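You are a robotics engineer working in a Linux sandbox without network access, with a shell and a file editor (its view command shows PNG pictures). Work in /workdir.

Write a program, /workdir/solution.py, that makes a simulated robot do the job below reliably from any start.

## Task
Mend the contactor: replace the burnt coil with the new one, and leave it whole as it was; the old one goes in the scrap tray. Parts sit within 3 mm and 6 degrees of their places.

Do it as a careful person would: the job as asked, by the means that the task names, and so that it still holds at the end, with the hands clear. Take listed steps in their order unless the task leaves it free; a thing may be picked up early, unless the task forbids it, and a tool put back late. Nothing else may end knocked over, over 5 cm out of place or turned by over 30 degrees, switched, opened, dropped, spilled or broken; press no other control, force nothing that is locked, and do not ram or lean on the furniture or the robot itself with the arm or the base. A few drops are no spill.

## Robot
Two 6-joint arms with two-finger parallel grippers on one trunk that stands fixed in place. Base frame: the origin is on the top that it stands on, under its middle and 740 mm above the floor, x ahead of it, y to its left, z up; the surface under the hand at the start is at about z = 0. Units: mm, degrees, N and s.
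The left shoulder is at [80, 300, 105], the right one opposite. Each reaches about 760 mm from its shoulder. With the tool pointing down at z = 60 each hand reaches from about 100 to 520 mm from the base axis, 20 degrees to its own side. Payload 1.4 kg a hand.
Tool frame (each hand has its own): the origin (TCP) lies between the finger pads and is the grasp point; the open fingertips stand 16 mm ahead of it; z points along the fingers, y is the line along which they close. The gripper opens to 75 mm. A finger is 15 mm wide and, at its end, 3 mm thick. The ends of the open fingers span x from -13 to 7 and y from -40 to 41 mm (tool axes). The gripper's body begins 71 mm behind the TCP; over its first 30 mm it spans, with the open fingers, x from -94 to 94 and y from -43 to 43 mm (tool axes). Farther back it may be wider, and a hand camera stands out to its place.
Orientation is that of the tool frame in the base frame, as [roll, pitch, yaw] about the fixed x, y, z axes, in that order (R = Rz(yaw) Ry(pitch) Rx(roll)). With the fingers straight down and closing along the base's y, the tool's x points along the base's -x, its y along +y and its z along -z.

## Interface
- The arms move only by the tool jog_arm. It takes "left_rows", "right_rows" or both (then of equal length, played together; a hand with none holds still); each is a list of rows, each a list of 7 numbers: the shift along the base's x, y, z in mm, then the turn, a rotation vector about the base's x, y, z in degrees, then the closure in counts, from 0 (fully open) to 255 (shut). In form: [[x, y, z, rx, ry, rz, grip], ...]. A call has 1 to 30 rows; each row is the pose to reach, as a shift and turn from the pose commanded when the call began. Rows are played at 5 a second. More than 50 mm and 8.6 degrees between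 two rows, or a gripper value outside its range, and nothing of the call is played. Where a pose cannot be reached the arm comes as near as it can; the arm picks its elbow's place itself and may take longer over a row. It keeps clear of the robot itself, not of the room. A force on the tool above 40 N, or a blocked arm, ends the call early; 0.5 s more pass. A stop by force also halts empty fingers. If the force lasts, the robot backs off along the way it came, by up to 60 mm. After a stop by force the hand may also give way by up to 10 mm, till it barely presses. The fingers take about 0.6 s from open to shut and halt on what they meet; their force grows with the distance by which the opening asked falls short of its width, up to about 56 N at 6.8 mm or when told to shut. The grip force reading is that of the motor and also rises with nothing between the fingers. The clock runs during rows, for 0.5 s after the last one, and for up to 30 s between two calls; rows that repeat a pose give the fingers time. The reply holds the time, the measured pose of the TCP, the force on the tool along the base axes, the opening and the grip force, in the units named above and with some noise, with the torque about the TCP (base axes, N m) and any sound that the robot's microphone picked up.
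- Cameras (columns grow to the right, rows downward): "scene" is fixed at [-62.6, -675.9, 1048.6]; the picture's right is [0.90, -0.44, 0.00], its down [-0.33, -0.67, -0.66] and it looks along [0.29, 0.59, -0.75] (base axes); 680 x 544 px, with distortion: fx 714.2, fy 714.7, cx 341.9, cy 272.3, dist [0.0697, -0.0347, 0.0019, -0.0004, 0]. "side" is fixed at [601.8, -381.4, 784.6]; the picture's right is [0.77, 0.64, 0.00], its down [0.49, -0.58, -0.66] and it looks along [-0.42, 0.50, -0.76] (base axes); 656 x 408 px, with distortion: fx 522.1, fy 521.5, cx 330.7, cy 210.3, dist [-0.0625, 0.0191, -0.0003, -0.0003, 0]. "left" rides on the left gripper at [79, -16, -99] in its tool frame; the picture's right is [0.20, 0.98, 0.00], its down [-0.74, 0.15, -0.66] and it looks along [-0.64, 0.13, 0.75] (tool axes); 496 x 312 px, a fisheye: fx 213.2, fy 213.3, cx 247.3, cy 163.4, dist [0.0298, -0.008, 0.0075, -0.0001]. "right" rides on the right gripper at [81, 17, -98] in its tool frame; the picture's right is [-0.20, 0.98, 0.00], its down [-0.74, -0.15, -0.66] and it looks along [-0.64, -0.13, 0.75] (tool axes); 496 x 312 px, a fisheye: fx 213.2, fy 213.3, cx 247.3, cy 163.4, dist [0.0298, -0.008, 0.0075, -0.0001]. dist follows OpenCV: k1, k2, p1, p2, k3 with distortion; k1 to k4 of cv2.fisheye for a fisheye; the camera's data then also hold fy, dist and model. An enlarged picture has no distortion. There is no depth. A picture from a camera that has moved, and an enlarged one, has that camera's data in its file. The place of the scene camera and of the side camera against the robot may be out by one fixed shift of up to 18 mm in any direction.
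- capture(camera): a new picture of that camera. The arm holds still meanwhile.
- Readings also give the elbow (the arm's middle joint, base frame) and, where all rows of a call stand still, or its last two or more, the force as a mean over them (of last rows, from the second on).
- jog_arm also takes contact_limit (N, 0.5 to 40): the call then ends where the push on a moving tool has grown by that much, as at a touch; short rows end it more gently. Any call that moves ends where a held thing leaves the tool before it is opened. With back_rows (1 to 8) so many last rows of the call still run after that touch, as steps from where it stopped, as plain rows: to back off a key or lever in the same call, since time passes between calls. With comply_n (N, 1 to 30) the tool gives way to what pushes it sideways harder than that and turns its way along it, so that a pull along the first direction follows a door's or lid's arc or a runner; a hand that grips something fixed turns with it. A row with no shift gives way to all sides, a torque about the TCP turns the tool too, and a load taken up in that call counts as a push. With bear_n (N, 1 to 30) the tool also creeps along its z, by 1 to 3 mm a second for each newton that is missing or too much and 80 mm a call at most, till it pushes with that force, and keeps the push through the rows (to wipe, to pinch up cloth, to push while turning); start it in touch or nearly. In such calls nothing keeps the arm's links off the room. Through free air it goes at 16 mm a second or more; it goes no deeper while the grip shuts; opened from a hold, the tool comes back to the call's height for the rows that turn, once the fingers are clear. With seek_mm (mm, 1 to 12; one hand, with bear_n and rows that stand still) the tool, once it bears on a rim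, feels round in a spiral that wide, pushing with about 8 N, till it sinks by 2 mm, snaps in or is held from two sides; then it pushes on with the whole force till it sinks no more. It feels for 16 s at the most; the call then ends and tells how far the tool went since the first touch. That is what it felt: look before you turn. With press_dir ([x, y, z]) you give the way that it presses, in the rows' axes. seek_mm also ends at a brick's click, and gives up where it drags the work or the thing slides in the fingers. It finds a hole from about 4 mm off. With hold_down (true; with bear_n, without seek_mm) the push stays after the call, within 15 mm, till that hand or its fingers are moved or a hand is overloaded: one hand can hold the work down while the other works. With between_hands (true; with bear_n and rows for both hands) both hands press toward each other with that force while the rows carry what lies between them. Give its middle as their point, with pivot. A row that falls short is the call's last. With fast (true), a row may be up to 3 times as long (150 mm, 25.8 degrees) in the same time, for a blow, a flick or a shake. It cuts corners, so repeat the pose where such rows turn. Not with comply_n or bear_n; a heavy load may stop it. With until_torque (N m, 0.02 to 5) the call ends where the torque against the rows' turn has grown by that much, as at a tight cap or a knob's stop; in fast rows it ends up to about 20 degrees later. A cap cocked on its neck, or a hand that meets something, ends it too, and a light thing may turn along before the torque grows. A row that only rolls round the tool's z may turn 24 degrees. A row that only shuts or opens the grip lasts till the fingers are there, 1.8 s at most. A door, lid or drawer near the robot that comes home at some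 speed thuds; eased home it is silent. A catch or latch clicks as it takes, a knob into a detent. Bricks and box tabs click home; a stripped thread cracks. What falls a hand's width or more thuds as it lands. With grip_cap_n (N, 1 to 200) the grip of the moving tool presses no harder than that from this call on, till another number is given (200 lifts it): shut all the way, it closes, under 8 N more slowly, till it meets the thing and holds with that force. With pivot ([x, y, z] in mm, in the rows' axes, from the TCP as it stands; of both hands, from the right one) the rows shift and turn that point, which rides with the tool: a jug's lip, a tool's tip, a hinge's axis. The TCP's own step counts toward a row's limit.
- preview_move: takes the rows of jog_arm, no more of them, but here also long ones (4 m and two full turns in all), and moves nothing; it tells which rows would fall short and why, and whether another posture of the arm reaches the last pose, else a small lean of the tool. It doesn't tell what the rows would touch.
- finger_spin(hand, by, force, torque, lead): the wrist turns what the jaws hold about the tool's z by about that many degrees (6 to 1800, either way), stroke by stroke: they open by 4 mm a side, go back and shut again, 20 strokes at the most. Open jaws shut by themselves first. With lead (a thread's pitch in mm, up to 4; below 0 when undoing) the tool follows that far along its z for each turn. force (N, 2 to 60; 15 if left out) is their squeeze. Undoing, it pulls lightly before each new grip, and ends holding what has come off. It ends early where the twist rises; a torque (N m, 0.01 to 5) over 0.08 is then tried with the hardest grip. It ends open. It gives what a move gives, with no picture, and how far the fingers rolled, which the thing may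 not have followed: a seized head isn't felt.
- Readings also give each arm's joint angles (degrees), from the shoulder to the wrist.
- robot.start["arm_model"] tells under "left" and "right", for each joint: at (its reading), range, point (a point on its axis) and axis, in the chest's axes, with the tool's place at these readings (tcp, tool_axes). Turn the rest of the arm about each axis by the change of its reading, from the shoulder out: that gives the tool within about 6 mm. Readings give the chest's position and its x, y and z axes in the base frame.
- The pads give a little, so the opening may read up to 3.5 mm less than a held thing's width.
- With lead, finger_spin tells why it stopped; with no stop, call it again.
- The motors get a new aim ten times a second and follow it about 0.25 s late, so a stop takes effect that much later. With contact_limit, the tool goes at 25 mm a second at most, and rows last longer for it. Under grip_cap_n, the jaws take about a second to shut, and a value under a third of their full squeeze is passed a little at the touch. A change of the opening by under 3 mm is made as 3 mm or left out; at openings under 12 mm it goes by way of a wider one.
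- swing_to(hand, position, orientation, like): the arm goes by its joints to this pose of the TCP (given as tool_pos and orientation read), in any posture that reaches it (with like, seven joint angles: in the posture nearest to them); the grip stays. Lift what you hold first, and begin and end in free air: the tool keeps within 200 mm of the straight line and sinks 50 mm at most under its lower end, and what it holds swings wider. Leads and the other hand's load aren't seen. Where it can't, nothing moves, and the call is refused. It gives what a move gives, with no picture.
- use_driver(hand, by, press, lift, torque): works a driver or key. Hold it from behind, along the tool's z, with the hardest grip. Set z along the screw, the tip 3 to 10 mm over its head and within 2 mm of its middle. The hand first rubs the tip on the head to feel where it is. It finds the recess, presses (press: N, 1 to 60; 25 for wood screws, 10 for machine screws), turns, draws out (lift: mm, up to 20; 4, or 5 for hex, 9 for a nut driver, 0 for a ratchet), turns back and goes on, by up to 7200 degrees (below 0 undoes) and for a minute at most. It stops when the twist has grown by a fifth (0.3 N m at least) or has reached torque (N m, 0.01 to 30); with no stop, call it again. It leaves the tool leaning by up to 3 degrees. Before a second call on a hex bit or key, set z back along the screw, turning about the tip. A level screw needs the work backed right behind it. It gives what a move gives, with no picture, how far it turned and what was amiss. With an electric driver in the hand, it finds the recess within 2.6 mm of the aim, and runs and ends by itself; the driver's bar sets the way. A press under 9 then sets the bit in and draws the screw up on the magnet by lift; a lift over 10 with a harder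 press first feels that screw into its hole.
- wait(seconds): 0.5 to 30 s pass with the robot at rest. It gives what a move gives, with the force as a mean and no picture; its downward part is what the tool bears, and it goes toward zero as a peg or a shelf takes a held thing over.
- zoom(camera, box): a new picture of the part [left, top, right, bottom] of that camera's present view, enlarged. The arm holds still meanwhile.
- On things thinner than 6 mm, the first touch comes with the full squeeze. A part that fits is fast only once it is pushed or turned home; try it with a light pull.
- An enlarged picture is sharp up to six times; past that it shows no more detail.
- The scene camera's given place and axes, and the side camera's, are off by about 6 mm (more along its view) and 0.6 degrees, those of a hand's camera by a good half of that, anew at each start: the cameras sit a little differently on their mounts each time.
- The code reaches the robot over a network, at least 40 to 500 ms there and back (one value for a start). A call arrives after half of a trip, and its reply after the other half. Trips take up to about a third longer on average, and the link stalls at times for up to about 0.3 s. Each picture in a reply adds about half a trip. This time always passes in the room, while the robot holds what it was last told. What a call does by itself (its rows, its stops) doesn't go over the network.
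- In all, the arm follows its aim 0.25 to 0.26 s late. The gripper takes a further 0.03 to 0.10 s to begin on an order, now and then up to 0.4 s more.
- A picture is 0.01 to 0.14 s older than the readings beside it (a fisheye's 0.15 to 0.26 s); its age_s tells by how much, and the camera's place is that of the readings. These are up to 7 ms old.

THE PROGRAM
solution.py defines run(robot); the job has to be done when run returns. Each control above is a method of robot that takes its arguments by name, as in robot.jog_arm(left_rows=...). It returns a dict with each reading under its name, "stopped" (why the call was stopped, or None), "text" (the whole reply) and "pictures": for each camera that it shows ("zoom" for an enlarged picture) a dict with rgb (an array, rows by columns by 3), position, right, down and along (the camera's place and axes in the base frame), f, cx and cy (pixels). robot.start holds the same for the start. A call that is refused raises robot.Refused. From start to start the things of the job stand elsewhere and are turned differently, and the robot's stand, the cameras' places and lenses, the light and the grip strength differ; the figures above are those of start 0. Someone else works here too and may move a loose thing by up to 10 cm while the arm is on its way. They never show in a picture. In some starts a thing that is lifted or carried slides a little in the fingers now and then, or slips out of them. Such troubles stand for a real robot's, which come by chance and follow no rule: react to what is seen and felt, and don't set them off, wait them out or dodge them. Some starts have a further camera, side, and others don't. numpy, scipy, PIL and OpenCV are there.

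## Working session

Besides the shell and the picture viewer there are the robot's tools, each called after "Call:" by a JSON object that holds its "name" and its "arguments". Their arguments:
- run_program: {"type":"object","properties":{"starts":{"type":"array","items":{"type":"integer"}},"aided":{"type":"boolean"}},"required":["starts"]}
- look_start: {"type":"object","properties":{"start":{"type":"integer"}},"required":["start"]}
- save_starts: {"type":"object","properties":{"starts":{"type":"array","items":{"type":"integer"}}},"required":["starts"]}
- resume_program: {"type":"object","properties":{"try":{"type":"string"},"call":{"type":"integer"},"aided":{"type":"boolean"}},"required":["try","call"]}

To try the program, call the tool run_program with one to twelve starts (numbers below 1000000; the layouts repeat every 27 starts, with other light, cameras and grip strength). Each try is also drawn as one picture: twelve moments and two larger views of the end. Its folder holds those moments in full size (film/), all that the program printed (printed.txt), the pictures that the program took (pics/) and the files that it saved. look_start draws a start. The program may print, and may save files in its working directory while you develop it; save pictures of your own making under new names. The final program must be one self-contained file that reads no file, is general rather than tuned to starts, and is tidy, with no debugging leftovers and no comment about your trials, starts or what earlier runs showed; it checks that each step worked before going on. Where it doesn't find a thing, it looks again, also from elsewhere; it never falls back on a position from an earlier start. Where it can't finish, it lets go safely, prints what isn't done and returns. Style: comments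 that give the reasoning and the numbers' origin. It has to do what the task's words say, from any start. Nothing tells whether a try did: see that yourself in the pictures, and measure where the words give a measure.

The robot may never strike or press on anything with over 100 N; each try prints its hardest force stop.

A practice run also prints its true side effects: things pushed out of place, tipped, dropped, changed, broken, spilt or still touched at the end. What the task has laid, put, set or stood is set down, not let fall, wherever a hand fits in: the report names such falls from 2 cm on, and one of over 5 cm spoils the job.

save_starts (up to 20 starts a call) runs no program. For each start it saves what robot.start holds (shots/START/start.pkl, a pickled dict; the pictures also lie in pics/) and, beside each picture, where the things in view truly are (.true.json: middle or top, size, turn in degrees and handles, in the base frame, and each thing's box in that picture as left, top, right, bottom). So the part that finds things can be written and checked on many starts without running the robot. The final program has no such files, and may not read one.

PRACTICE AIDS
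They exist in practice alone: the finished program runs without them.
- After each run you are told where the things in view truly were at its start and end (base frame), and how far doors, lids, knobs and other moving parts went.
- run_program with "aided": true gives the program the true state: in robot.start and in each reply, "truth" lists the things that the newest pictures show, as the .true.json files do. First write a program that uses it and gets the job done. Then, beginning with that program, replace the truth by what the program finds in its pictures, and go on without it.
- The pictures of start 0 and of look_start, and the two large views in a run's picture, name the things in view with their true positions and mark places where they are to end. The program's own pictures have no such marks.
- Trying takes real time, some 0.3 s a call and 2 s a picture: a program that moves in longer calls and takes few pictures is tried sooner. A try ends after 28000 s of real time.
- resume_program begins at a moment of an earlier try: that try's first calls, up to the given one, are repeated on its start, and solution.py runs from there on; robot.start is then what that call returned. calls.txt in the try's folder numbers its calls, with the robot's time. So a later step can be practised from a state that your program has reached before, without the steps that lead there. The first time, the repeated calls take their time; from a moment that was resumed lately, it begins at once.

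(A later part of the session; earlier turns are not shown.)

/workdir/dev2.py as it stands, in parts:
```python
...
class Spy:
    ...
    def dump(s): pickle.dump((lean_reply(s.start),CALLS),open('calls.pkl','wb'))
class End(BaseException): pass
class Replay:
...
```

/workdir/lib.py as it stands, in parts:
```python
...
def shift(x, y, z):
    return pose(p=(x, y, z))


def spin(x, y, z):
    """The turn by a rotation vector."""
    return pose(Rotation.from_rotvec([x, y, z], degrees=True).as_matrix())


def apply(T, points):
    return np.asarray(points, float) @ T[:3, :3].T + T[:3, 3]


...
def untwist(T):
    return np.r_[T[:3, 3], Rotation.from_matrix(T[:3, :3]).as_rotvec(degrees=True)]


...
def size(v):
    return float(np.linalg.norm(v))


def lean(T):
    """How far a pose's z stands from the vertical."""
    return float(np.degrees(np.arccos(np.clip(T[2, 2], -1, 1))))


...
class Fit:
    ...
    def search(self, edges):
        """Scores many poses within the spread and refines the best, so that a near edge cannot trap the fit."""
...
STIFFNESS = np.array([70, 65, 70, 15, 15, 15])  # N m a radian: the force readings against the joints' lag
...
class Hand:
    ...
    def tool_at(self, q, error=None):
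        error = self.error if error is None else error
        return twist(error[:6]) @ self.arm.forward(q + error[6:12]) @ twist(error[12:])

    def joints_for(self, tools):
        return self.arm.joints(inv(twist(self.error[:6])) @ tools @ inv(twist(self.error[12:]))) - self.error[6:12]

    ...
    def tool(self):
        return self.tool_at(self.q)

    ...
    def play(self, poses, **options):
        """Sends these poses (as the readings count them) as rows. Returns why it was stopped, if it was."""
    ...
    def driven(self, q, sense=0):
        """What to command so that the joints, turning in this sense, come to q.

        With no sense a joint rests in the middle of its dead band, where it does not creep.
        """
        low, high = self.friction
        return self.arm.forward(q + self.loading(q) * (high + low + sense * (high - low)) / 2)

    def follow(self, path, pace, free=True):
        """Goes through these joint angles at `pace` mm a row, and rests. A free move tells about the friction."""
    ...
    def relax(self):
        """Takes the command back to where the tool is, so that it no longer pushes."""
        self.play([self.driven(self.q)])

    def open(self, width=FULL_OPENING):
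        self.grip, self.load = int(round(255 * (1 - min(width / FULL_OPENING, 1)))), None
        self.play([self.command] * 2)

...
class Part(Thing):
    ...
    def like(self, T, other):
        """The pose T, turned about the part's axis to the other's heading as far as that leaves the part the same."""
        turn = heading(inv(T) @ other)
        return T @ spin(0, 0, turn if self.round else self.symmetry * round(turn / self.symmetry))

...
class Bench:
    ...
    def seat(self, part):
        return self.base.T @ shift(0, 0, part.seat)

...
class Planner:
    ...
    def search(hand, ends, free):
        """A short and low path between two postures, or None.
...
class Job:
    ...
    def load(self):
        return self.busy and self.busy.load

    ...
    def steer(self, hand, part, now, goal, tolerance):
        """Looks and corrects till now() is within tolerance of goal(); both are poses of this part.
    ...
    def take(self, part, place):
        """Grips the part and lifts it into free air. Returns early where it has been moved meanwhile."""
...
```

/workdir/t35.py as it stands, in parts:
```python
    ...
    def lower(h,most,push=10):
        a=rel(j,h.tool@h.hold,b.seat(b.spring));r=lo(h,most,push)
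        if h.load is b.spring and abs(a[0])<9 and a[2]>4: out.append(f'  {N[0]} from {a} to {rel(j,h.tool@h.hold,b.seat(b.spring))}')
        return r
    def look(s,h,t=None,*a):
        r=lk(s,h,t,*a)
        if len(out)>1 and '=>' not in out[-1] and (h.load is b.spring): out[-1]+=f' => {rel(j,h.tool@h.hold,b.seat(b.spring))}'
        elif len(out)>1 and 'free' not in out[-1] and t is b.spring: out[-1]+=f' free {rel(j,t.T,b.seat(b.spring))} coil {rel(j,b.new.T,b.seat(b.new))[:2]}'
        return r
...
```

```bash
cd /workdir && ls runs | tail -15 && cat dev2.py && cat ed.py && cat sm.py && cat t35.py && grep -n "at its end" -r runs/026_start14*/log.txt | head -5
```

```text
025_start4
025_start7
025_start8
025_start9
026_start11
026_start12
026_start13
026_start14
026_start15
026_start16
026_start17
026_start18
026_start19
026_start4
026_start9
import sys,pickle,time,os,glob;sys.path.insert(0,'/workdir')
import lib
from lib import *
from dv import draw,mont,load,plot
np.set_printoptions(precision=2,suppress=True,linewidth=220)
LIMIT=[900,1200];LOG=[None];N=[0];CALLS=[];FITS=[];T0=[0]
def log(*a):
    if LOG[0]: print(f'[{N[0]}]',*a,file=LOG[0],flush=True)
NAMES={id(getattr(lib,n)):n for n in 'BASE COVER CARRIER NEW_COIL OLD_COIL SPRING TRAY WHOLE'.split()}
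def lean_reply(r):
    r=dict(r);r['pictures']={k:{a:b for a,b in p.items() if a!='rgb'} for k,p in r.get('pictures',{}).items()};return r
class Spy:
    def __init__(s,rb):
        s.rb,s.start,s.Refused=rb,rb.start,rb.Refused;LOG[0]=open('log.txt','w');s.t0=time.time()
    def __getattr__(s,name):
        f=getattr(s.rb,name)
        def g(**k):
            if N[0]>LIMIT[0] or time.time()-s.t0>LIMIT[1]: raise End()
            try: r=f(**k)
            except s.Refused as e: log('!! REFUSED',name,e,str(k)[:300]);raise
            N[0]+=1;CALLS.append((name,k,lean_reply(r)));T0[0]=r.get('time',T0[0])
            extra=[l for l in r['text'].split('\n') if 'sound' in l or 'hear' in l]
            if r['stopped'] or extra: log(f'!! {name}',r['stopped'],extra)
            return r
        return g
    def dump(s): pickle.dump((lean_reply(s.start),CALLS),open('calls.pkl','wb'))
class End(BaseException): pass
class Replay:
    class Refused(Exception): pass
    def __init__(s,d,until=10**9,out=None):
        s.start,s.calls=pickle.load(open(d+'/calls.pkl','rb'));s.until=until;N[0]=0;LOG[0]=out;FITS.clear()
        rd=lambda f:cv2.imread(f)[:,:,::-1].copy()
        for c,p in s.start['pictures'].items(): p['rgb']=rd(f'{d}/pics/000_{c}.png')
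        s.files=[f for f in sorted(glob.glob(d+'/pics/*.png'),key=lambda f:int(os.path.basename(f).split('_')[0])) if '/000_' not in f];s.rd=rd
    def __getattr__(s,name):
        def g(**k):
            if N[0]>=min(len(s.calls),s.until) or s.calls[N[0]][0]!=name: raise End()
            r=lean_reply(s.calls[N[0]][2]);N[0]+=1
            for p in r['pictures'].values(): p['rgb']=s.rd(s.files.pop(0))
            return r
        return g
KEEP=[False]
_fit=Fit.__init__
def fit(self,view,shape,guess,spread,others=(),about=np.eye(4),wide=1):
    _fit(self,view,shape,guess,spread,others,about,wide)
    n=NAMES.get(id(shape),'fingers')
    log(f'    fit {n} q={self.quality:.2f} n={self.count} f={view.f:.0f} d={untwist(inv(guess)@self.T).round(1)}')
    if KEEP[0]: FITS.append(dict(call=N[0],name=n,view=view,shape=shape,guess=guess,T=self.T,q=self.quality,spread=spread,about=about,wide=wide,others=others))
Fit.__init__=fit
def show(f,scale=1,guess=False):
    im=draw(f['view'],[(f['shape'],f['guess' if guess else 'T'])],scale,f['others'])
    cv2.putText(im,f"{f['call']} {f['name']} {f['q']:.2f}",(4,16),0,.55,(0,0,255),2);return im
def chartpic(b,name=None):
    im=np.zeros(b.bare.shape+(3,),np.uint8);im[b.bare]=(180,120,60)
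    for t in b.standing():
        m=t.distance(CELLS+(0,0,max(2,t.T[2,3]+1)))<0
        im[m]=im[m]//2+np.array((0,0,120) if t.name=='something' else (0,120,0),np.uint8)
    im=cv2.resize(im[::-1,::-1],None,fx=2,fy=2,interpolation=cv2.INTER_NEAREST)
    if name: cv2.imwrite(name,im)
    return im
def wrap(cls,name,after=None):
    f=getattr(cls,name)
    def g(self,*a,**k):
        d=' '.join(getattr(x,'name',x) if hasattr(x,'name') or isinstance(x,str) else '' for x in a)
        if not after: log(f'> {name} {d} t={T0[0]}')
        try: r=f(self,*a,**k)
        except Trouble as e:
            if not getattr(e,'seen',0): e.seen=1;log(f'!! TROUBLE in {name}: {e}')
            raise
        if after: log(after(self,r,*a,**k))
        return r
    setattr(cls,name,g)
for n in 'take put find insert set_down press recover survey steer unload pick_out'.split(): wrap(Job,n)
def _st(h,r,goal,pace=0,free=0): return f'  straight {h.name[0]} to {goal[:3,3].round(1)} short {r.round(1)} F {h.force} w {h.width}'
wrap(Hand,'straight',_st);wrap(Hand,'nudge',lambda h,r,g,p:f'  nudge z {g[2,3]:.1f} short {between(h.tool,g).round(1)} F {h.force} fr {h.friction[:,1:3].ravel().round(1)}')
wrap(Hand,'lower',lambda h,r,most,push=0:f'  lower {most:.1f} held={r} z {(h.tool@h.hold)[2,3]:.1f} F {h.force}')
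wrap(Hand,'bear',lambda h,r,f:f'  bear {f} z {h.tool[2,3]:.1f} lean {lean(h.tool@h.hold):.1f} F {h.force} M {h.reply[h.name+"_ft_torque"]}')
wrap(Hand,'feel_round',lambda h,r:f'  feel z {(h.tool@h.hold)[2,3]:.1f}')
wrap(Hand,'shut',lambda h,r,f:f'  shut w {h.width}')
wrap(Planner,'taking',lambda p,r,part,place:f'  taking {r[0].name} q={r[0].joints_for(part.T@r[1]).round()} grasp={untwist(r[1]@spin(0,180,0)).round()} w={r[2]} {tuple(map(int,r[3]))}')
wrap(Planner,'leaving',lambda p,r,h,place:f'  leaving {r[0]} {untwist(r[1]).round()} q={h.joints_for(r[1]@inv(h.hold)).round()} hold={untwist(inv(h.hold)@spin(0,180,0)).round(1)}')
wrap(Planner,'route',lambda p,r,h,q:f'  route {h.name} n={len(r)} top={h.tool_at(r)[:,2,3].max():.0f}')
_is=Job.is_in
def is_in(self,part,place):
    r=_is(self,part,place)
    if place=='seat' and part.known and N[0]!=getattr(part,'ln',0) and not setattr(part,'ln',N[0]) and size(part.T[:2,3]-self.bench.base.T[:2,3])<20: log(f'  in seat {part.name} {r}',untwist(inv(part.like(self.bench.seat(part),part.T))@part.T).round(1))
    return r
Job.is_in=is_in
_gb=lib.gap_between
def gb(*a):
    r=_gb(*a);log(f'    gap {r[0]:.2f} {r[1]:.2f}');return r
lib.gap_between=gb
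def sub(f,a,b):
    f='/workdir/src/'+f;s=open(f).read();assert s.count(a)==1,(f,s.count(a),a);open(f,'w').write(s.replace(a,b))
def cut(f,a,b,new):
    """replaces from marker a up to marker b"""
    f='/workdir/src/'+f;s=open(f).read();assert s.count(a)==1,(f,s.count(a),a);i=s.index(a);j=s.index(b,i+1) if b else len(s);open(f,'w').write(s[:i]+new+s[j:])
"""summary of the latest runs: python3 sm.py first [last]"""
import sys,glob,re,os
a=int(sys.argv[1]);b=int(sys.argv[2]) if len(sys.argv)>2 else 10**6
for d in sorted(glob.glob('/workdir/runs/*'),key=lambda d:int(os.path.basename(d).split('_')[0])):
    n=int(os.path.basename(d).split('_')[0])
    if not a<=n<=b or not os.path.exists(d+'/log.txt'): continue
    L=open(d+'/log.txt').read().split('\n');part='';out=[];last=None
    for l in L:
        m=re.search(r'> take (.*) t=',l)
        if m: part=m.group(1)
        if '!!' in l and 'TROUBLE' in l or 'REFUSED' in l or 'thud' in l:
            t=re.sub(r'; the commanded.*|!! (TROUBLE in )?|stopped in row \d+ \(\w+ hand\): ','',l)[:90]+f' <{part}>'
            if t.split(']',1)[1]!=last: out.append(t)
            last=t.split(']',1)[1]
    hands=''.join(m.group(1) for l in L for m in [re.search(r'taking (\w)',l)] if m)
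    print(os.path.basename(d),hands,'snap' if any('snap' in l for l in L) else '-');[print('   ',o) for o in out[:6]]
from dev2 import *
import sys
def rel(j,T,ref): return untwist(inv(ref)@j.bench.spring.like(T,ref))[:5].round(1)
for d in sys.argv[1:]:
    rb=Replay('runs/'+d);j=Job(rb);b=j.bench;out=[]
    sh,lo,lk=Hand.shut,Hand.lower,Job.look
    def shut(h,f):
        if f==20 and not out and b.spring.T[2,3]>40: out.append(f'{d} {h.name} first {rel(j,b.spring.T,b.seat(b.spring))}')
        sh(h,f)
    def lower(h,most,push=10):
        a=rel(j,h.tool@h.hold,b.seat(b.spring));r=lo(h,most,push)
        if h.load is b.spring and abs(a[0])<9 and a[2]>4: out.append(f'  {N[0]} from {a} to {rel(j,h.tool@h.hold,b.seat(b.spring))}')
        return r
    def look(s,h,t=None,*a):
        r=lk(s,h,t,*a)
        if len(out)>1 and '=>' not in out[-1] and (h.load is b.spring): out[-1]+=f' => {rel(j,h.tool@h.hold,b.seat(b.spring))}'
        elif len(out)>1 and 'free' not in out[-1] and t is b.spring: out[-1]+=f' free {rel(j,t.T,b.seat(b.spring))} coil {rel(j,b.new.T,b.seat(b.new))[:2]}'
        return r
    Hand.shut,Hand.lower,Job.look=shut,lower,look
    try: j.run()
    except End: pass
    Hand.shut,Hand.lower,Job.look=sh,lo,lk
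    print('\n'.join(out),flush=True)
```

```bash
cd /workdir && cat sq.py rq.py ph.py; cat runs/026_start14*/log.txt | cut -c1-260 | head -60
```

```text
"""sequence of a run"""
import sys,re
for d in sys.argv[1:]:
    o=[]
    for l in open(d+'/log.txt'):
        n=l.split(']')[0][1:]
        m=re.search(r'> (take|find) (\w+)',l)
        if m: o.append(f"| {n}{'?' if m.group(1)=='find' else ' '}{m.group(2)[:4]}")
        m=re.search(r'leaving (\w+)',l)
        if m: o.append(m.group(1)[:2])
        if 'TROUBLE' in l: o.append('!!')
        m=re.search(r'in seat .* False (.*)',l)
        if m and len(o) and o[-1]=='se': o.append(re.sub(r'\s+',' ',m.group(1)))
    print(d[5:],' '.join(o))
"""python3 rq.py run shape calls... : cached replay; crops round the fitted shape"""
import sys;from dev2 import *
def fits(d):
    f=d+'/fits.pkl'
    if not os.path.exists(f):
        KEEP[0]=True;rb=Replay(d);j=Job(rb)
        try: j.run()
        except End: print('ended at',N[0],'of',len(rb.calls))
        pickle.dump(FITS,open(f,'wb'))
    return pickle.load(open(f,'rb'))
def crop(f,S=480,plain=False,m=1.35):
    v=f['view'];uv=v.pixels(apply(f['T'],f['shape'].hull));c=(uv.min(0)+uv.max(0))/2;r=max(np.ptp(uv,axis=0))/2*m
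    sc=S/(2*r);im=cv2.warpAffine(v.rgb[:,:,::-1],np.array([[sc,0,S/2-sc*c[0]],[0,sc,S/2-sc*c[1]]]),(S,S),flags=cv2.INTER_CUBIC)
    if not plain:
        for u in Edges(v,f['shape'],f['T'],f['others']).uv: cv2.circle(im,tuple(np.rint((u-c)*sc+S/2).astype(int)),1,(0,255,0),-1)
    cv2.putText(im,f"{f['call']} {f['name']} {f['q']:.2f}",(4,16),0,.55,(0,0,255),2);return im
if __name__=='__main__':
    F=fits(sys.argv[1]);ims=[]
    for c in sys.argv[3:]:
        G=[f for f in F if f['call']==int(c.rstrip('p')) and f['name']==sys.argv[2]]
        if G: ims.append(crop(max(G,key=lambda f:f['q']),plain=c[-1]=='p',m=1.9 if sys.argv[2]=='SPRING' else 1.3))
    mont(ims,'v/a.png',3)
"""offline planner harness"""
from dev2 import *
import dev1,types
class RB:
    class Refused(Exception): pass
def setup(k):
    rb=RB();rb.start=pickle.load(open(f'shots/{k}/start.pkl','rb'));j=Job(rb);b=j.bench;t=dev1.truth(k)
    def T(n,off): c=t[n]['centre'];return shift(c[0],c[1],0)@spin(0,0,t[n]['yaw']+off)
    b.base.put_at(T('contactor cover',90));b.tray.put_at(T('scrap tray',0));b.new.put_at(T('new coil',90));b.leaflet.put_at(T('leaflet',90))
    for p in (b.old,b.spring,b.carrier,b.cover): p.put_at(b.seat(p))
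    for n,v in t.items():
        if n not in('contactor cover','scrap tray','new coil','leaflet'):
            b.clutter.append(Thing('something',Shape([Solid(box_about(v['centre'],max(v['size'][:2])*.6+10,55),GREY,False)]),np.eye(4)))
    b.bare=(np.abs(CELLS[...,1])<590)&(np.min([x.distance(CELLS+(0,0,2)) for x in b.standing() if x is not b.new],axis=0)>3)
    for h in j.hands: h.q=j.lookout(h,-1);h.width=12
    return j
def go(j,h,q):
    if j.busy is not h and j.busy: go(j,j.busy,j.lookout(j.busy,-1))
    j.busy=h;r=j.planner.route(h,q);h.q=q;return h.tool_at(r)[:,2,3].max()
def step(j,part,place,out):
    """one take and put; returns where it went"""
    p=j.planner;h,g,w,c=p.taking(part,place);T=part.T
    go(j,h,h.joints_for(raised(T@g,c.empty)));h.q=h.joints_for(raised(T@g,c.loaded));h.width=w;h.load=part;h.hold=inv(g);part.put_at(None,False)
    try:
        pl,goal,c2=p.leaving(h,place)
        top=go(j,h,h.joints_for(raised(goal,c2.loaded)@g))
    finally: h.load=None
    h.width=c2.opening;h.q=h.joints_for(raised(goal@g,c2.empty))
    rest=max(part.rests,key=lambda r:r[2,:3]@goal[2,:3])
    n=rest[2,:3];turn=Rotation.align_vectors([(0,0,1)],[goal[:3,:3]@n])[0].as_matrix()
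    if pl!='seat':
        m=apply(goal,part.shape.middle);goal=shift(m[0],m[1],3*(pl=='tray'))@part.grounded(pose(turn)@goal)
    part.put_at(goal)
    pitch=np.degrees(np.arcsin((T@g)[2,0]*-1))
    out.append(f"{part.name.split()[0][:3]}:{h.name[0]}{pitch:.0f}>{pl[:2]}"+(f"({goal[0,3]:.0f},{goal[1,3]:.0f})" if pl=='table' else '')+(f"L{lean(goal):.0f}" if lean(goal)>5 else ''))
    return pl
def bring(j,part,place,out):
    for _ in range(6):
        if step(j,part,place,out)==place and (lean(part.T)<5 or place=='tray'): return
    raise Trouble('loop')
def seq(b): return [(b.cover,'table'),(b.carrier,'table'),(b.spring,'table'),(b.old,'tray'),(b.new,'seat'),(b.spring,'seat'),(b.carrier,'seat'),(b.cover,'seat')]
if __name__=='__main__':
    for k in map(int,sys.argv[1:]):
        t0=time.time();j=setup(k);out=[]
        try:
            for part,place in seq(j.bench): bring(j,part,place,out)
        except Trouble as e: out.append('!!'+str(e))
        print(k,j.bench.base.T[:2,3].round(),' '.join(out),f'{time.time()-t0:.0f}s',flush=True)
def why(j,part,PL,every=10):
  b=j.bench;p=j.planner
  for h in j.hands:
    for k in p.downward(part,part.T):
        g=part.grasps[k];T=part.T@g;s=p.strain(h,T[None],.3)[0];q=h.joints_for(T[None])
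        pitch=round(np.degrees(np.arcsin(-T[2,0])))
        if h.slack(q)[0]>-6 and pitch%every==0:
            c=p.column(h,part,part.T,g,part.widths[k],.3)
            e=c and p.destination(h,part,g,part.widths[k],p.goals(part,PL,part.rests[:1]),.3)
            print(h.name[0],part.widths[k],pitch,q[0].round(),f'slack {h.slack(q)[0]:.0f} s {s:.1f} {part.awkward[k]:.1f} body {p.body_room(h,q)[0]:.0f}',c and tuple(map(int,c)),e and round(e[0],1))
[2]     fit fingers q=0.71 n=248 f=426 d=[ 2.5 -1.  -3.2  0.3  0.5  0.3]
[3]   route left n=50 top=166
[5]   route right n=2 top=165
[6] > recover  t=15.4
[8]   route right n=2 top=165
[9] > recover  t=18.7
[11] > recover  t=20.5
[13] > recover  t=22.3
[15] > recover  t=24.1
[16] > unload  t=25.0
[17] > recover  t=25.9
[18] > unload  t=26.9
[19] > recover  t=27.8
[20] > unload  t=28.7
[21] > recover  t=29.6
[22] > unload  t=30.5
[23] > recover  t=31.4
[24] > unload  t=32.3
[24] > unload  t=32.3
[24]   route right n=51 top=165
[25] real 16.587257146835327 cpu 0.91999493
```

```bash
cd /workdir && python3 - <<'E'
import pickle,glob,re,numpy as np
s,c=pickle.load(open('runs/026_start14/calls.pkl','rb'))
for n,k,r in c[3:7]: print(n,r['text'][:700],'\n--')
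print(s['arm_model']['right']['range'],s['arm_model']['right']['at'])
for d in sorted(glob.glob('runs/02[56]*')):
    s,c=pickle.load(open(d+'/calls.pkl','rb'))
    m=[l for n,k,r in c for l in r['text'].split('\n') if 'reach' in l]
    q=np.array([r[h+'_joint angles'] for n,k,r in c for h in('left','right') if h+'_joint angles' in r])
    print(d,len(m),m[:1],q.min(0),q.max(0))
E
```

```text
jog_arm time: 11.0
left_tool_pos: [120.0, 439.8, 165.7]
left_orientation: [179.9, 0.0, -110.1]
left_contact_force: [-0.6, -0.5, -0.2]
left_ft_torque: [0.01, -0.04, 0.01]
left_grip_width: 12.1
left_grip_force: 0.0
left_joint angles: [-67.3, -15.8, 0.0, 108.9, 86.9, 90.1, 2.6]
left_elbow: [40.2, 252.1, 359.0]
right_tool_pos: [410.9, -293.9, 130.8]
right_orientation: [179.4, 4.1, 180.0]
right_contact_force: [-0.2, -0.2, 0.0]
right_ft_torque: [0.02, 0.02, -0.01]
right_grip_width: 75.0
right_grip_force: 0.0
right_joint angles: [0.7, 23.9, 0.0, 73.7, 78.3, 89.5, 0.7]
right_elbow: [187.0, -297.8, 346.0]
left joints allow a turn about the tool's z of: [60.0, -50.0]
chest position: [-0.1, -0.1, 105.0]
chest  
--
jog_arm time: 13.9
left_tool_pos: [120.0, 439.7, 165.8]
left_orientation: [179.9, 0.0, -110.0]
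left_contact_force: [0.2, -0.6, 0.4]
left_ft_torque: [0.02, 0.01, 0.02]
left_grip_width: 12.1
left_grip_force: 0.1
left_joint angles: [-67.4, -15.8, 0.0, 108.8, 87.0, 90.1, 2.6]
left_elbow: [40.2, 252.1, 359.0]
right_tool_pos: [227.6, -298.5, 162.8]
right_orientation: [-179.3, 2.0, -155.2]
right_contact_force: [-2.4, -0.7, -1.8]
right_ft_torque: [0.0, -0.13, -0.02]
right_grip_width: 75.0
right_grip_force: 0.0
right_joint angles: [5.5, -15.1, 0.0, 108.7, 84.3, 90.0, -19.4]
right_elbow: [11.0, -304.9, 359.9]
right joints allow a turn about the tool's z of: [100.0, -50.0]
chest position: [-0.1, -0.1, 105.0]
c 
--
jog_arm time: 15.4
left_tool_pos: [120.0, 439.7, 165.8]
left_orientation: [179.9, 0.0, -110.0]
left_contact_force: [-0.1, 0.3, -0.8]
left_ft_torque: [-0.02, -0.02, -0.04]
left_grip_width: 12.1
left_grip_force: 0.0
left_joint angles: [-67.4, -15.8, 0.0, 108.8, 87.0, 90.1, 2.6]
left_elbow: [40.2, 252.1, 359.0]
right_tool_pos: [228.1, -299.3, 163.2]
right_orientation: [-179.4, 2.1, -155.0]
right_contact_force: [-0.4, 0.2, -2.2]
right_ft_torque: [0.02, -0.21, 0.0]
right_grip_width: 75.0
right_grip_force: 0.1
right_joint angles: [5.2, -15.0, 0.0, 108.6, 84.3, 89.9, -19.8]
right_elbow: [11.9, -303.9, 360.1]
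right joints allow a turn about the tool's z of: [80.0, -30.0]
chest position: [-0.1, -0.1, 105.0]
 
--
jog_arm time: 16.3
left_tool_pos: [120.0, 439.7, 165.8]
left_orientation: [179.9, 0.0, -110.0]
left_contact_force: [0.2, 0.3, -0.7]
left_ft_torque: [-0.01, 0.01, -0.02]
left_grip_width: 12.1
left_grip_force: 0.1
left_joint angles: [-67.4, -15.8, 0.0, 108.8, 87.0, 90.1, 2.6]
left_elbow: [40.2, 252.1, 359.0]
right_tool_pos: [228.6, -299.2, 163.3]
right_orientation: [-179.2, 2.2, -154.9]
right_contact_force: [-0.3, -0.5, -1.3]
right_ft_torque: [0.02, -0.01, -0.01]
right_grip_width: 75.0
right_grip_force: 0.1
right_joint angles: [5.3, -15.0, 0.0, 108.5, 84.2, 90.0, -19.7]
right_elbow: [11.9, -303.9, 360.1]
right joints allow a turn about the tool's z of: [130.0, -80.0]
chest position: [-0.1, -0.1, 105.0 
--
[[-148.0, 173.0], [-88.0, 118.0], [0.0, 0.0], [2.0, 175.0], [-88.0, 88.0], [2.0, 178.0], [-118.0, 118.0]] [0.63, 23.93, 0.0, 73.68, 78.35, 89.5, 0.66]
runs/025_start1 0 [] [-67.9 -16.2   0.   59.2  35.6  72.7 -68.3] [ 80.7  36.5   0.  119.8  87.3 123.3  60. ]
runs/025_start10 0 [] [-67.8 -24.3   0.   30.1  39.4  55.6 -88.2] [ 71.7  56.6   0.  123.   86.9 124.1  57. ]
runs/025_start4 0 [] [-68.  -16.1   0.   73.7  43.1  71.6 -54.4] [ 73.9  31.6   0.  117.5  87.4 101.7  40.6]
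runs/025_start7 0 [] [-68.  -16.2   0.   58.8  26.4  74.3 -54.2] [ 76.2  37.3   0.  115.5  87.1 114.8  52.1]
runs/025_start8 0 [] [-67.8 -16.4   0.   62.7  49.6  74.7 -61.4] [ 64.2  33.2   0.  126.8  87.  105.8  58.8]
runs/025_start9 0 [] [-67.7 -16.    0.   62.9  48.9  67.2 -19.9] [ 70.3  33.5   0.  126.   87.   99.2  60.7]
runs/026_start11 0 [] [-68.1 -16.2   0.   60.2  29.   77.4 -54.3] [ 77.3  44.9   0.  119.9  87.  117.6  55.1]
runs/026_start12 0 [] [-67.9 -26.7   0.   65.9  52.2  77.6 -54.3] [ 54.4  26.3   0.  113.1  87.1 101.9  46.9]
runs/026_start13 0 [] [-68.  -16.7   0.   59.2  29.4  77.8 -54.3] [ 72.6  42.2   0.  117.5  87.1 110.   54.5]
runs/026_start14 9 ['right hand out of reach, approached as far as the arm can: row 1 (row 1: joint 4 at its end (1 is at the shoulder); short by 5.0 mm and 1.0 degrees)'] [-67.4 -16.3   0.   73.7  78.3  89.5 -19.9] [  5.5  23.9   0.  109.8  87.   90.5   2.6]
runs/026_start15 0 [] [-68.1 -16.1   0.   66.7  28.   85.3 -22.7] [ 74.   39.    0.  113.4  87.1 114.8  41.4]
runs/026_start16 0 [] [-67.7 -16.2   0.   56.3  36.5  72.4 -73.1] [ 72.7  31.3   0.  116.1  87.  109.2  49. ]
runs/026_start17 0 [] [-68.  -16.5   0.   59.   39.2  84.2 -20.1] [ 73.9  35.1   0.  120.8  87.1 108.3  61.4]
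runs/026_start18 0 [] [-67.9 -16.1   0.   41.3  37.   70.6 -66.5] [ 74.5  53.6   0.  124.   87.  103.4  52.4]
runs/026_start19 0 [] [-67.8 -16.5   0.   69.1  32.1  85.4 -22.9] [ 74.3  38.2   0.  117.4  87.1 117.3  63.9]
runs/026_start4 0 [] [-67.7 -16.1   0.   70.   40.   71.7 -54.1] [ 74.3  32.6   0.  119.5  87.3 101.5  40.9]
runs/026_start9 0 [] [-68.  -16.1   0.   70.   44.1  68.2 -31.2] [ 70.2  41.    0.  128.4  87.1  98.5  59.7]
```

```bash
cd /workdir && python3 - <<'E'
import glob,re,os,numpy as np
for d in sorted(glob.glob('runs/*'),key=lambda d:int(os.path.basename(d).split('_')[0])):
    if not os.path.exists(d+'/log.txt') or int(d[5:8])<18: continue
    ph='';part='';out=[];held=False
    for l in open(d+'/log.txt'):
        m=re.search(r'> take (\w+)',l)
        if m: part=m.group(1);ph='take';held=False
        if 'shut w' in l: held=True;ph='lift'
        if held and 'route' in l: ph='carry'
        if held and ('> insert' in l or '> set_down' in l): ph='place'
        m=re.search(r'fit (\w+) q=([\d.]+) n=(\d+).*d=\[(.*)\]',l)
        if m and held and ph in('lift','carry') and part[:3].upper() in m.group(1).replace('OLD','BUR') and float(m.group(2))>.55:
            v=np.array(m.group(4).split(),float)
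            if np.linalg.norm(v[:3])>3.5 or np.linalg.norm(v[3:])>5: out.append(f'{l.split()[0]} {part} {ph} {v}')
        if held and 'TROUBLE' in l and ('left' in l or 'not seen' in l or 'held' in l): out.append(f'{part} {ph} {l.strip()[:110]}')
    if out: print(d);[print('    ',o) for o in out[:5]]
E
```

```text
runs/020_start1
     [67] cover carry [ 4.1  0.6 -3.5  0.5 -4.4  0.1]
runs/021_start1
     cover lift [74] !! TROUBLE in straight: stopped in row 16 (right hand): the held thing left the tool; the commanded pose 
runs/021_start3
     [96] carrier carry [ 1.6  0.3 -3.1  0.2 -2.   0.8]
runs/021_start4
     carrier lift [93] !! TROUBLE in straight: stopped in row 8 (right hand): the held thing left the tool; the commanded pose i
runs/022_start0
     cover lift [58] !! TROUBLE in straight: stopped in row 13 (left hand): the held thing left the tool; the commanded pose i
     [62] cover lift [ 8.2  3.8  1.2 -0.5 -0.2 -0.1]
     [62] cover lift [-8.2 -3.8  1.2  0.5  0.2 -0.1]
     [62] cover lift [  4.1  -8.5   6.4  -1.5  -0.7 -17.3]
     [62] cover lift [ -4.1   8.5   6.3   1.5   0.7 -17.3]
runs/023_start1
     [129] cover carry [ 2.5  0.3 -2.6  0.2 -2.4 -0.1]
runs/023_start3
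     [142] burnt carry [ 0.7 -0.3 -5.2 -0.2 -0.3  0.6]
     [170] burnt carry [ 0.  -0.1  9.6  0.1  0.1  0.1]
     [170] burnt carry [  6.7  -1.7  14.9  -0.9 -10.4  -0.2]
     cover place [398] !! TROUBLE in steer: the cover is not seen in the fingers
     cover carry [403] !! TROUBLE in put: the cover is not seen in the fingers
runs/023_start4
     [74] cover carry [ 1.9 -0.8 -4.8 -0.8 -6.9 -0.1]
     carrier carry [101] !! TROUBLE in put: stopped in row 15 (right hand): the held thing left the tool; the commanded pose is n
     [105] carrier carry [ 9.7 -0.9 -0.4  0.5  1.3  3.5]
     [105] carrier carry [-9.7  0.9 -0.4 -0.5 -1.3  3.5]
runs/024_start3
     [167] burnt lift [ 0.2 -0.7  9.9  0.   0.3  0. ]
     [167] burnt lift [ 0.1 -0.8 19.9  0.   0.4  0. ]
     [170] burnt carry [ 0.2 -0.6 -5.3 -2.5 -0.5  0.5]
     [170] burnt carry [-0.  -0.7 -5.9 -2.1 -0.1  0.3]
     [170] burnt carry [ 0.1 -0.8  4.1 -2.1 -0.2  0.4]
runs/025_start1
     [71] cover lift [-8.  -4.1 -8.9 -2.9  3.5  0.1]
runs/025_start10
     new place [221] !! TROUBLE in insert: the new coil is not seen in the fingers
     new place [249] !! TROUBLE in insert: the new coil is not seen in the fingers
runs/025_start7
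     new place [207] !! TROUBLE in insert: the new coil is not seen in the fingers
     new place [234] !! TROUBLE in insert: the new coil is not seen in the fingers
     new place [296] !! TROUBLE in insert: the new coil is not seen in the fingers
     new place [321] !! TROUBLE in insert: the new coil is not seen in the fingers
runs/026_start9
     [144] burnt carry [-0.2 -0.1 10.1 -0.4  0.2 -0.3]
     [144] burnt carry [ 1.7 -0.2 18.9 -0.2 -1.5 -0.1]
runs/026_start19
     [322] spring lift [ 4.3 -1.3  1.5  1.3  3.6  0.4]
runs/026_start12
     [57] cover lift [ -0.5  -0.6 -16.   -0.4   0.4  -0.4]
     [59] cover carry [-6.8 -0.1  0.7 -0.1  4.6  0.3]
runs/026_start4
     [317] spring lift [ 8.   2.8 -4.4 -2.4  0.2  0.6]
runs/026_start16
     [69] cover carry [ 3.4  0.3 -3.3  0.2 -2.9 -0.1]
     burnt lift [155] !! TROUBLE in straight: stopped in row 8 (right hand): the held thing left the tool; the commanded pose 
     [159] burnt lift [-0.4 -0.7 -3.5 -0.3  0.8 -1.3]
     [159] burnt lift [-0.7 -0.6 -7.2 -0.2  0.9 -1.3]
     [160] burnt lift [-0.1 -1.4 -3.4 -0.4 -0.9 -0.1]
runs/026_start11
     [148] burnt carry [-0.6  0.2 -4.4  0.3  0.9  0.3]
```

```bash
cd /workdir && nproc && cmp lib.py v/lib26.py && (ls runs | grep 026 | grep -v 'start14\|start12' | xargs -P 4 -I{} sh -c 'OMP_NUM_THREADS=1 python3 t35.py {} > v/t35_{}.txt 2>&1'); cat v/t35_026*.txt | tr -s ' ' | cut -c1-190
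```

```text
2
The contactor is mended, and the burnt coil is in the scrap tray.
026_start11 right first [ 0.1 -0. 0.3 0. -0.9]
 223 from [-0.7 0.3 5.6 -0.6 -0. ] to [-1.8 0.9 2.3 -1.2 0.4] => [-0.6 0.1 2.2 -1.9 2.5]
 244 from [0.3 1.2 6.4 1. 0.2] to [0.6 1. 1.1 0.1 0.9] => [ 0.1 0.5 1.3 -1.5 4.4] free [-1.6 0. 2.2 -0.3 6.1] coil [0.2 0.1]
 284 from [-0.6 -0.5 6.2 -0.4 0.4] to [-0.8 -0.3 2. -1. 1. ] => [-0.7 -0.8 1.9 -2.1 3.1]
 309 from [0.1 1.1 6. 0.6 0.8] to [-0.1 0.8 1.8 -0.1 1.4] => [-0.2 0.7 2.2 -0.3 2.1]
 330 from [-0. -0.6 6.8 0.1 1.7] to [ 0.4 -1. 1. -1. 2.5] => [-0.3 -0.8 1.7 -3.5 6.3]
 348 from [ 0.3 -0.1 5. 1.4 1.7] to [-0.6 0.5 0.2 0.8 2.3] => [ 0.8 0.3 0.1 -0. 1.7] free [-0.2 -0.4 0.6 -0.3 -0. ] coil [-0.7 -0.3]
The contactor is mended, and the burnt coil is in the scrap tray.
026_start13 left first [ 0.1 -0.1 0.2 -0.2 -0.6]
 357 from [-0.5 0.3 4.4 -0.2 -0.1] to [-0.8 -0.8 2.5 0.4 0.6] => [ 0.2 -0.5 0.9 2.5 4.5] free [-0.3 -0.2 1.2 1.9 5.2] coil [ 0.2 -0.3]
 394 from [ 0.5 -0.1 4.9 0.1 -0.5] to [1. 0.7 2.2 0.5 0.2] => [ 0.5 0.1 -0.1 1.1 1.6] free [ 0.4 0.3 -0.3 -0.8 -0.3] coil [-0. -0.1]
The contactor is mended, and the burnt coil is in the scrap tray.
026_start15 right first [-0. -0.5 0. 0.4 -0.9]
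 220 from [-0.4 -0.1 6.5 -0.6 -0.7] to [-0.3 0.1 1.5 -1.4 0.1] => [-0.6 -0.3 1.2 -3. 4.6] free [-1.3 -0.2 0.3 -0. -0.1] coil [-0.7 -0.6]
The contactor is mended, and the burnt coil is in the scrap tray.
026_start16 right first [-0.1 -0. 0.4 0.4 -0.7]
 270 from [-0.2 0.6 4.9 -0.3 -0.2] to [-0.4 0.7 2. -0.8 0.4] => [-0.7 0.2 2.4 -1.4 1.1]
 288 from [-0.2 0.7 4.6 -1.3 1. ] to [-1.6 0.2 1.8 -2.1 1.8] => [-0.8 0.4 2.3 -2. 2.2]
 306 from [-1.1 -1.2 4.6 -0.4 0.2] to [ 0.1 -2.5 2.3 -0.7 0.5] => [-0.8 -0.9 2.4 -0.9 1. ]
 327 from [ 0.2 0. 4.7 -0.9 0.7] to [ 1. 0.6 1.1 -1.3 1.1] => [ 1.3 0.9 1.3 -3. 5. ] free [ 0.5 0.5 0.7 -0.4 -0.1] coil [ 0. -0.1]
The contactor is mended, and the burnt coil is in the scrap tray.
026_start17 right first [-0.6 -0.6 0.4 0.5 -0.6]
 235 from [ 0.7 0.2 5.1 -0.2 -0. ] to [ 0.1 -0.2 1.7 -0.8 0.7] => [ 0.3 -0.4 1.9 -0.3 2.6]
 256 from [ 0.1 1.2 5.1 -0.3 2.1] to [-1.6 2.3 1.6 -0.8 2.7] => [-0.6 1.1 2.2 -0.3 3.4]
 281 from [-0.5 -0.2 5.3 0.7 1.3] to [-1.8 -0.5 2.4 0. 1.9] => [-0.8 -0.7 2.4 0.4 3. ]
 305 from [1.6 0.1 6.6 0.1 2.4] to [ 1. -0.3 3.2 -0.5 3. ] => [ 2. -0.1 3.1 0.5 2.4]
 345 from [ 0.6 0.3 6.9 -0.8 0.9] to [-1.1 -0.1 0.6 -1.6 1.9] => [-0.5 0.2 0.8 -4.8 4.3] free [ 0. 0.3 -0.4 -1.2 -0.1] coil [ 0.2 -0. ]
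The contactor is mended, and the burnt coil is in the scrap tray.
026_start18 right first [ 0.1 -0.4 0.1 -0.1 -0.8]
 248 from [ 0.4 -0.5 5.4 -0.2 0.1] to [ 0.2 -1.3 2. -0.9 0.7] => [ 0.8 -0.3 -0.1 -0.5 1.5] free [ 0.6 -0.3 -0.1 -0.1 -0.3] coil [ 0.3 -0.7]
The contactor is mended, and the burnt coil is in the scrap tray.
026_start19 left first [ 0.8 -0.3 -0.3 -0. -1.1]
 241 from [-0.3 0.4 5.8 0.6 -0.6] to [-0.5 0.4 2. 1.4 0.3] => [-1. 0.8 2. 2.3 2.6]
 259 from [-0.2 0.5 5.6 0.6 -0.1] to [0.1 0.7 2.4 1.3 0.6] => [-1. 1.1 2.5 1.9 1.3]
 279 from [-0.7 -0.8 5.7 1.7 0.9] to [-1.1 -0.1 2.3 2.5 1.7] => [-1.4 0.4 2.1 2.4 3.1]
 297 from [ 0.5 -0.2 5.3 0.4 -0.3] to [ 1.4 -0.4 1.5 1.1 0.4] => [0.3 0.1 1.1 3.4 5.3] free [-0.1 0.6 1.1 3.8 4.5] coil [ 0.3 -0.5]
 335 from [-0. 0.5 4.7 0. -0.5] to [2.1 0.9 1.1 0.9 0.2] => [0.5 0.5 0.8 3.6 4.7] free [-0.6 1. 1.5 3.9 4.5] coil [-0.4 0. ]
 380 from [ 0. 0.6 4.9 0.9 -2.6] to [ 0.1 0.6 2.2 1.5 -1.9] => [-0.9 0.4 2. 1.7 0.7]
 399 from [-1.1 0.8 6.6 0.3 0.4] to [-1.5 1.9 1.7 1.3 1.3] => [-1.3 1.2 1.7 1.8 1.9]
 421 from [-0.7 -1. 4.9 1.5 0.9] to [-0.8 -0.8 2.5 2.1 1.6] => [ 0.6 -0. -0.1 2.9 1.6] free [-0.3 0.1 -0.3 0.7 -0.3] coil [-0.6 0.5]
The contactor is mended, and the burnt coil is in the scrap tray.
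026_start4 right first [ 0.5 0. 0.2 0.8 -1. ]
 290 from [ 0.6 -0.1 5.8 -0.9 -0.9] to [-0.1 -1.3 1.6 -2.1 0.5] => [ 0.9 -0.6 0.5 -3.6 -1.9] free [-0.8 -0.9 1.8 -3.2 0.5] coil [0.5 0.4]
 331 from [-0.2 0.6 4.8 -0.2 -0.4] to [-1.1 -1.4 -0.5 -0.9 0.3] => [-2.1 -0.3 0.1 -1.8 2.5] free [-3.4 -0.8 1.5 -3.5 8. ] coil [-0.9 0.3]
 374 from [-0.5 0.2 6.4 0.6 -3.1] to [-0.4 -2.2 3.1 -0.5 -1.9] => [-0.1 -0.4 2.1 -2.7 2.3]
 398 from [0. 0.9 5.4 0.8 2.3] to [-0.2 -0.6 1.2 -0.1 3.4] => [0.2 1.1 0.6 0.9 3. ] free [0.2 0.9 0.4 0.2 0.1] coil [-0.6 0.4]
The contactor is mended, and the burnt coil is in the scrap tray.
026_start9 right first [-0.5 -0.1 0.6 -0.1 -0.5]
 300 from [-0.5 0.4 5.4 -0.7 0.2] to [-0.5 0. 2.4 -1.7 0.7] => [ 0.3 -0.6 1.3 -4.5 4.4] free [-0. -0.9 1.4 -4.8 3.9] coil [ 0.2 -0. ]
 338 from [-0.3 -0.5 4.7 -0.6 0.3] to [-1. -1.2 1.8 -1.8 0.8] => [-0.2 -1.5 1.4 -3.7 4.8] free [-1. -2.1 2. -5.5 4.6] coil [ 0.1 -0.1]
 377 from [-0. 0.4 5.5 -0. -0.2] to [ 1.7 0.3 0.4 -1.3 0.2] => [ 0.9 0.8 0.7 -3.6 4.9] free [ 0.4 0.3 0.4 -0.4 0.1] coil [-0.1 -0.2]
```

```bash
cd /workdir && cat v/devsol.py; ls v/*.py; for d in runs/026_start19 runs/026_start9 runs/026_start4; do python3 sq.py $d; done; sed -n 215,232p runs/026_start19/calls.txt | cut -c1-150; grep -n "^\[2[23][0-9]\]" runs/026_start19/log.txt | cut -c1-170 | head -40
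```

```text
import sys;sys.path.insert(0,'/workdir')
from dev2 import *
def run(robot):
    spy=Spy(robot)
    try: Job(spy).run()
    except End: print('CUT by the dev watchdog')
    finally: spy.dump();log('real',time.time()-spy.t0,'cpu',time.process_time())
v/devsol.py
v/lib21.py
v/lib23.py
v/lib25.py
v/lib26.py
v/newlib.py
v/springphoto.py
026_start19 | 31?scra | 44?new | 52 cove ta | 83 carr ta | 110 spri ta | 137 burn tr | 166 new se | 208 spri se [-0.1 0.6 1.1 3.7 4.6 0. ] | 309 spri se [-0.6 1. 1.5 3.9 4.6 -0. ] | 347 spri se | 433 carr se | 465 cove se
026_start9 | 31?scra | 40?new | 45 cove ta | 74 carr ta | 103 spri ta | 132 burn tr | 155 new ta | 189 new ta | 218 new se | 269 spri se [ 0. -0.9 1.4 -4.8 3.8 0. ] | 312 spri se [-1. -2.1 2. -5.5 4.5 -0. ] | 350 spri se | 389 carr se | 433 cove se
026_start4 | 31?scra | 45?new | 52 cove ta | 84 carr ta | 108 spri ta | 135 burn tr | 178 new se | 254 spri se [-0.8 -0.9 1.8 -3.2 0.5 -0. ] | 302 spri se [-3.4 -0.8 1.5 -3.4 8. -0. ] | 343 spri se | 410 carr se | 453 cove se
215 407.4 s jog_arm
216 409.8 s jog_arm
217 410.0 s zoom
218 411.7 s jog_arm
219 413.1 s jog_arm
220 414.6 s jog_arm
221 414.8 s zoom
222 418.2 s jog_arm
223 420.1 s jog_arm
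224 421.8 s jog_arm
225 422.0 s zoom
226 429.3 s jog_arm
227 430.1 s jog_arm
228 430.3 s zoom
229 431.1 s zoom
230 434.1 s jog_arm
231 435.6 s jog_arm
232 435.7 s zoom
259:[220]   nudge z 21.9 short [ 0.1  0.8 -0.4 -0.4  0.1  0.3] F [-0.7  3.3 -0.3] fr [-1.  -0.6  0.6  0.6]
260:[221]     fit SPRING q=0.90 n=600 f=565 d=[-0.6 -0.7 -0.3  0.1  0.   0.5]
261:[221]     gap 0.34 0.64
262:[222]   shut w 28.9
263:[223]   straight l to [166.6 -85.1  29.6] short [ 0.8 -0.3 -1.   0.1 -0.   0. ] F [-2.   2.4 -0.8] w 28.9
264:[224]   straight l to [166.6 -85.1  37.6] short [ 0.1 -1.2 -0.3  0.   0.  -0. ] F [-1.5  5.2 -2.5] w 28.9
265:[225]     fit SPRING q=0.87 n=594 f=565 d=[ 1.2  0.4  0.1  0.2  0.1 -0.2]
266:[225]   in seat new coil True [ 0.3 -0.5 -0.  -0.6 -0.3 -0.3]
267:[225] > put left seat t=421.8
268:[225]   leaving seat [320.  77.  48.   0.   0.  -4.] q=[ 42.  10. 105.  53.  92.   4.] hold=[ -4.4   2.9  22.4  -4.6 -14.4 -34.9]
269:[225]   route left n=33 top=110
270:[227] > insert left   t=430.1
271:[227] > steer left spring    t=430.1
272:[228]     fit SPRING q=0.68 n=586 f=466 d=[ 0.2 -0.2 -0.4  0.3 -0.3 -0.1]
273:[228]     fit SPRING q=0.69 n=586 f=466 d=[ 0.3 -0.2 -0.4  0.4 -0.4 -0.4]
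274:[228]     fit SPRING q=0.53 n=583 f=466 d=[ 4.5 -2.4  1.3  0.8  0.3  0.1]
275:[228]     fit SPRING q=0.33 n=602 f=466 d=[ 2.6 -2.6 10.6  3.6  7.4 -0.8]
276:[228]     fit BASE q=0.96 n=1269 f=466 d=[ 0.3 -0.1  0.1 -0.1  0.1  0. ]
277:[228]     gap 0.52 0.41
278:[228] > steer left spring    t=430.1
279:[229]     fit SPRING q=0.68 n=582 f=465 d=[-0.1 -0.   0.1 -0.1  0.  -0.2]
280:[229]     fit SPRING q=0.69 n=583 f=465 d=[ 0.2 -0.2 -0.2 -0.2 -0.1 -0.6]
281:[229]     fit SPRING q=0.67 n=591 f=465 d=[ 0.2 -0.1  9.9 -0.2 -0.1 -0.6]
282:[229]     fit SPRING q=0.55 n=573 f=465 d=[ 4.6 -2.2 11.6 -0.6  0.2  0.5]
283:[229]     fit BASE q=0.96 n=1266 f=465 d=[-0.3 -0.3 -0.1 -0.   0.  -0.1]
284:[229]     gap 0.50 19.93
285:[230]   straight l to [316.1  80.2  76.3] short [-0.2 -0.5 -0.3  0.   0.   0. ] F [-0.4  0.4 -0.7] w 28.9
286:[231]   nudge z 76.3 short [ 0.2 -0.  -0.3  0.2 -0.1 -0.3] F [-0.6  0.3 -1.7] fr [-0.9 -0.6  0.6  0.5]
287:[232]     fit SPRING q=0.81 n=582 f=446 d=[-0.1  0.3  0.3  0.4 -0.4  0. ]
288:[232]     fit BASE q=0.97 n=1239 f=446 d=[ 0.2 -0.1  0.3 -0.  -0.  -0. ]
289:[232]     gap 0.81 0.23
290:[234]   nudge z 75.9 short [ 0.4 -0.3 -0.3 -0.2  0.4  0.5] F [-0.6  1.1 -0.9] fr [-0.9 -0.6  0.6  0.5]
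291:[235]     fit SPRING q=0.81 n=585 f=443 d=[ 0.   0.   0.   0.3 -0.2 -0. ]
292:[235]     fit BASE q=0.97 n=1234 f=443 d=[-0.3 -0.   0.   0.   0.  -0. ]
293:[235]     gap 0.55 0.33
```

```bash
cd /workdir && grep -n "> insert" runs/026_start9/log.txt runs/026_start4/log.txt runs/026_start16/log.txt runs/026_start19/log.txt | cut -c1-70 && cat > e40.py <<'E'
"""spring experiment on top of lib26"""
import sys;sys.path.insert(0,'/workdir')
from dev2 import *
import dev2
class Hybrid:
    def __init__(s,d,n,real):
        s.rp=Replay('/workdir/runs/'+d,n);s.start=s.rp.start;s.n=n;s.spy=Spy(real);s.Refused=real.Refused;s.out=LOG[0];LOG[0]=None
    def __getattr__(s,name):
        if N[0]>=s.n: LOG[0]=s.out
        return getattr(s.rp if N[0]<s.n else s.spy,name)
def leads(self,force):
    lever=np.degrees(self.tool_at(self.q+0.01*np.eye(6))[:,:3,3]-self.tool[:3,3])/0.01/1000
    return np.degrees(lever@force/STIFFNESS)
def rel(j,T): return untwist(inv(j.bench.seat(j.bench.spring))@j.bench.spring.like(T,j.bench.seat(j.bench.spring)))[:5].round(1)
def tip_in(self,hand,seat,P):
    part=hand.load
    now=lambda: hand.tool@hand.hold
    def rep(t,look=True):
        a=rel(self,now())
        if look: self.look(hand)
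        print('  ',t,a,'=>',rel(self,now()) if look else '',hand.force,flush=True)
    across=hand.tool[:3,1]*(1,1,0);across/=size(across);away=np.cross(across,(0,0,1))
    upright=part.like(seat,now());edge=seat[:3,3]+part.shape.high[0]*away
    def tilted(deg,back,up): return shift(*edge-back*away+(0,0,up))@spin(*deg*across)@shift(*-edge)@upright
    e=shift(*P['err'],0)
    self.steer(hand,part,now,lambda:e@tilted(P['tilt'],2.5,part.entry+1.5),0.9)
    rep('over',False)
    hand.lower(3,push=4)
    rep('dipped',P['look'])
    hand.play([hand.driven(hand.q+leads(hand,P['F']*away+(0,0,-1)))]*2)
    rep('pushed',P['look'])
    T=now();edge=apply(T,(T[:3,:3].T@away)*(1,1,0)*part.shape.high[0])
    path=[shift(*edge)@spin(*-d*across)@shift(*-edge)@hand.tool for d in np.linspace(0,lean(T),6)[1:]]
    hand.follow(hand.joints_for(np.array(path))+leads(hand,P['F']*away+(0,0,-3)),pace=4,free=False)
    hand.relax()
    rep('righted')
def experiment(robot,d,n,plans):
    rb=Hybrid(d,n,robot);j=Job(rb);b=j.bench;old=Job.insert;plans=list(plans)
    def insert(self,hand,seat,top):
        if hand.load is not b.spring: return old(self,hand,seat,top)
        P=plans.pop(0);print(P)
        tip_in(self,hand,seat,P);return True
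    Job.insert=insert
    put=Job.put
    def put2(self,hand,place):
        part=hand.load;put(self,hand,place)
        if part is b.spring and place=='seat' and not hand.load:
            print('   free',rel(self,part.T),'coil',untwist(inv(b.new.like(b.seat(b.new),b.new.T))@b.new.T)[:2].round(1),N[0],flush=True)
            if not plans: raise End()
            self.take(part,'seat')
            if hand.load: put2(self,self.busy,'seat')
    Job.put=put2
    try: j.run()
    except End: print('end')
    finally: rb.spy.dump()
E
cat > solution.py <<'E'
import sys;sys.path.insert(0,'/workdir')
from e40 import *
def run(robot):
    experiment(robot,'026_start19',227,[dict(tilt=9,F=3,look=l,err=e) for l,e in ((1,(0,0)),(1,(0,0)),(0,(0,0)),(0,(0,1)),(0,(0,-1)),(0,(1,0)),(0,(-1,0)))])
E
```

```text
runs/026_start9/log.txt:261:[233] > insert left   t=417.8
runs/026_start9/log.txt:322:[286] > insert right   t=498.2
runs/026_start9/log.txt:375:[326] > insert right   t=549.6
runs/026_start9/log.txt:424:[361] > insert right   t=594.4
runs/026_start9/log.txt:479:[405] > insert left   t=662.3
runs/026_start9/log.txt:539:[448] > insert right   t=727.9
runs/026_start4/log.txt:258:[231] > insert right   t=433.1
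runs/026_start4/log.txt:309:[272] > insert right   t=495.5
runs/026_start4/log.txt:373:[318] > insert right   t=560.4
runs/026_start4/log.txt:445:[359] > insert right   t=621.3
runs/026_start4/log.txt:533:[423] > insert right   t=713.8
runs/026_start4/log.txt:596:[474] > insert right   t=791.5
runs/026_start16/log.txt:268:[207] > insert left   t=404.1
runs/026_start16/log.txt:329:[258] > insert right   t=487.2
runs/026_start16/log.txt:422:[355] > insert right   t=630.5
runs/026_start16/log.txt:486:[403] > insert right   t=704.0
runs/026_start19/log.txt:220:[183] > insert right   t=353.5
runs/026_start19/log.txt:270:[227] > insert left   t=430.1
runs/026_start19/log.txt:371:[323] > insert left   t=559.1
runs/026_start19/log.txt:433:[363] > insert left   t=615.7
runs/026_start19/log.txt:518:[444] > insert left   t=724.6
runs/026_start19/log.txt:570:[479] > insert left   t=775.7
```

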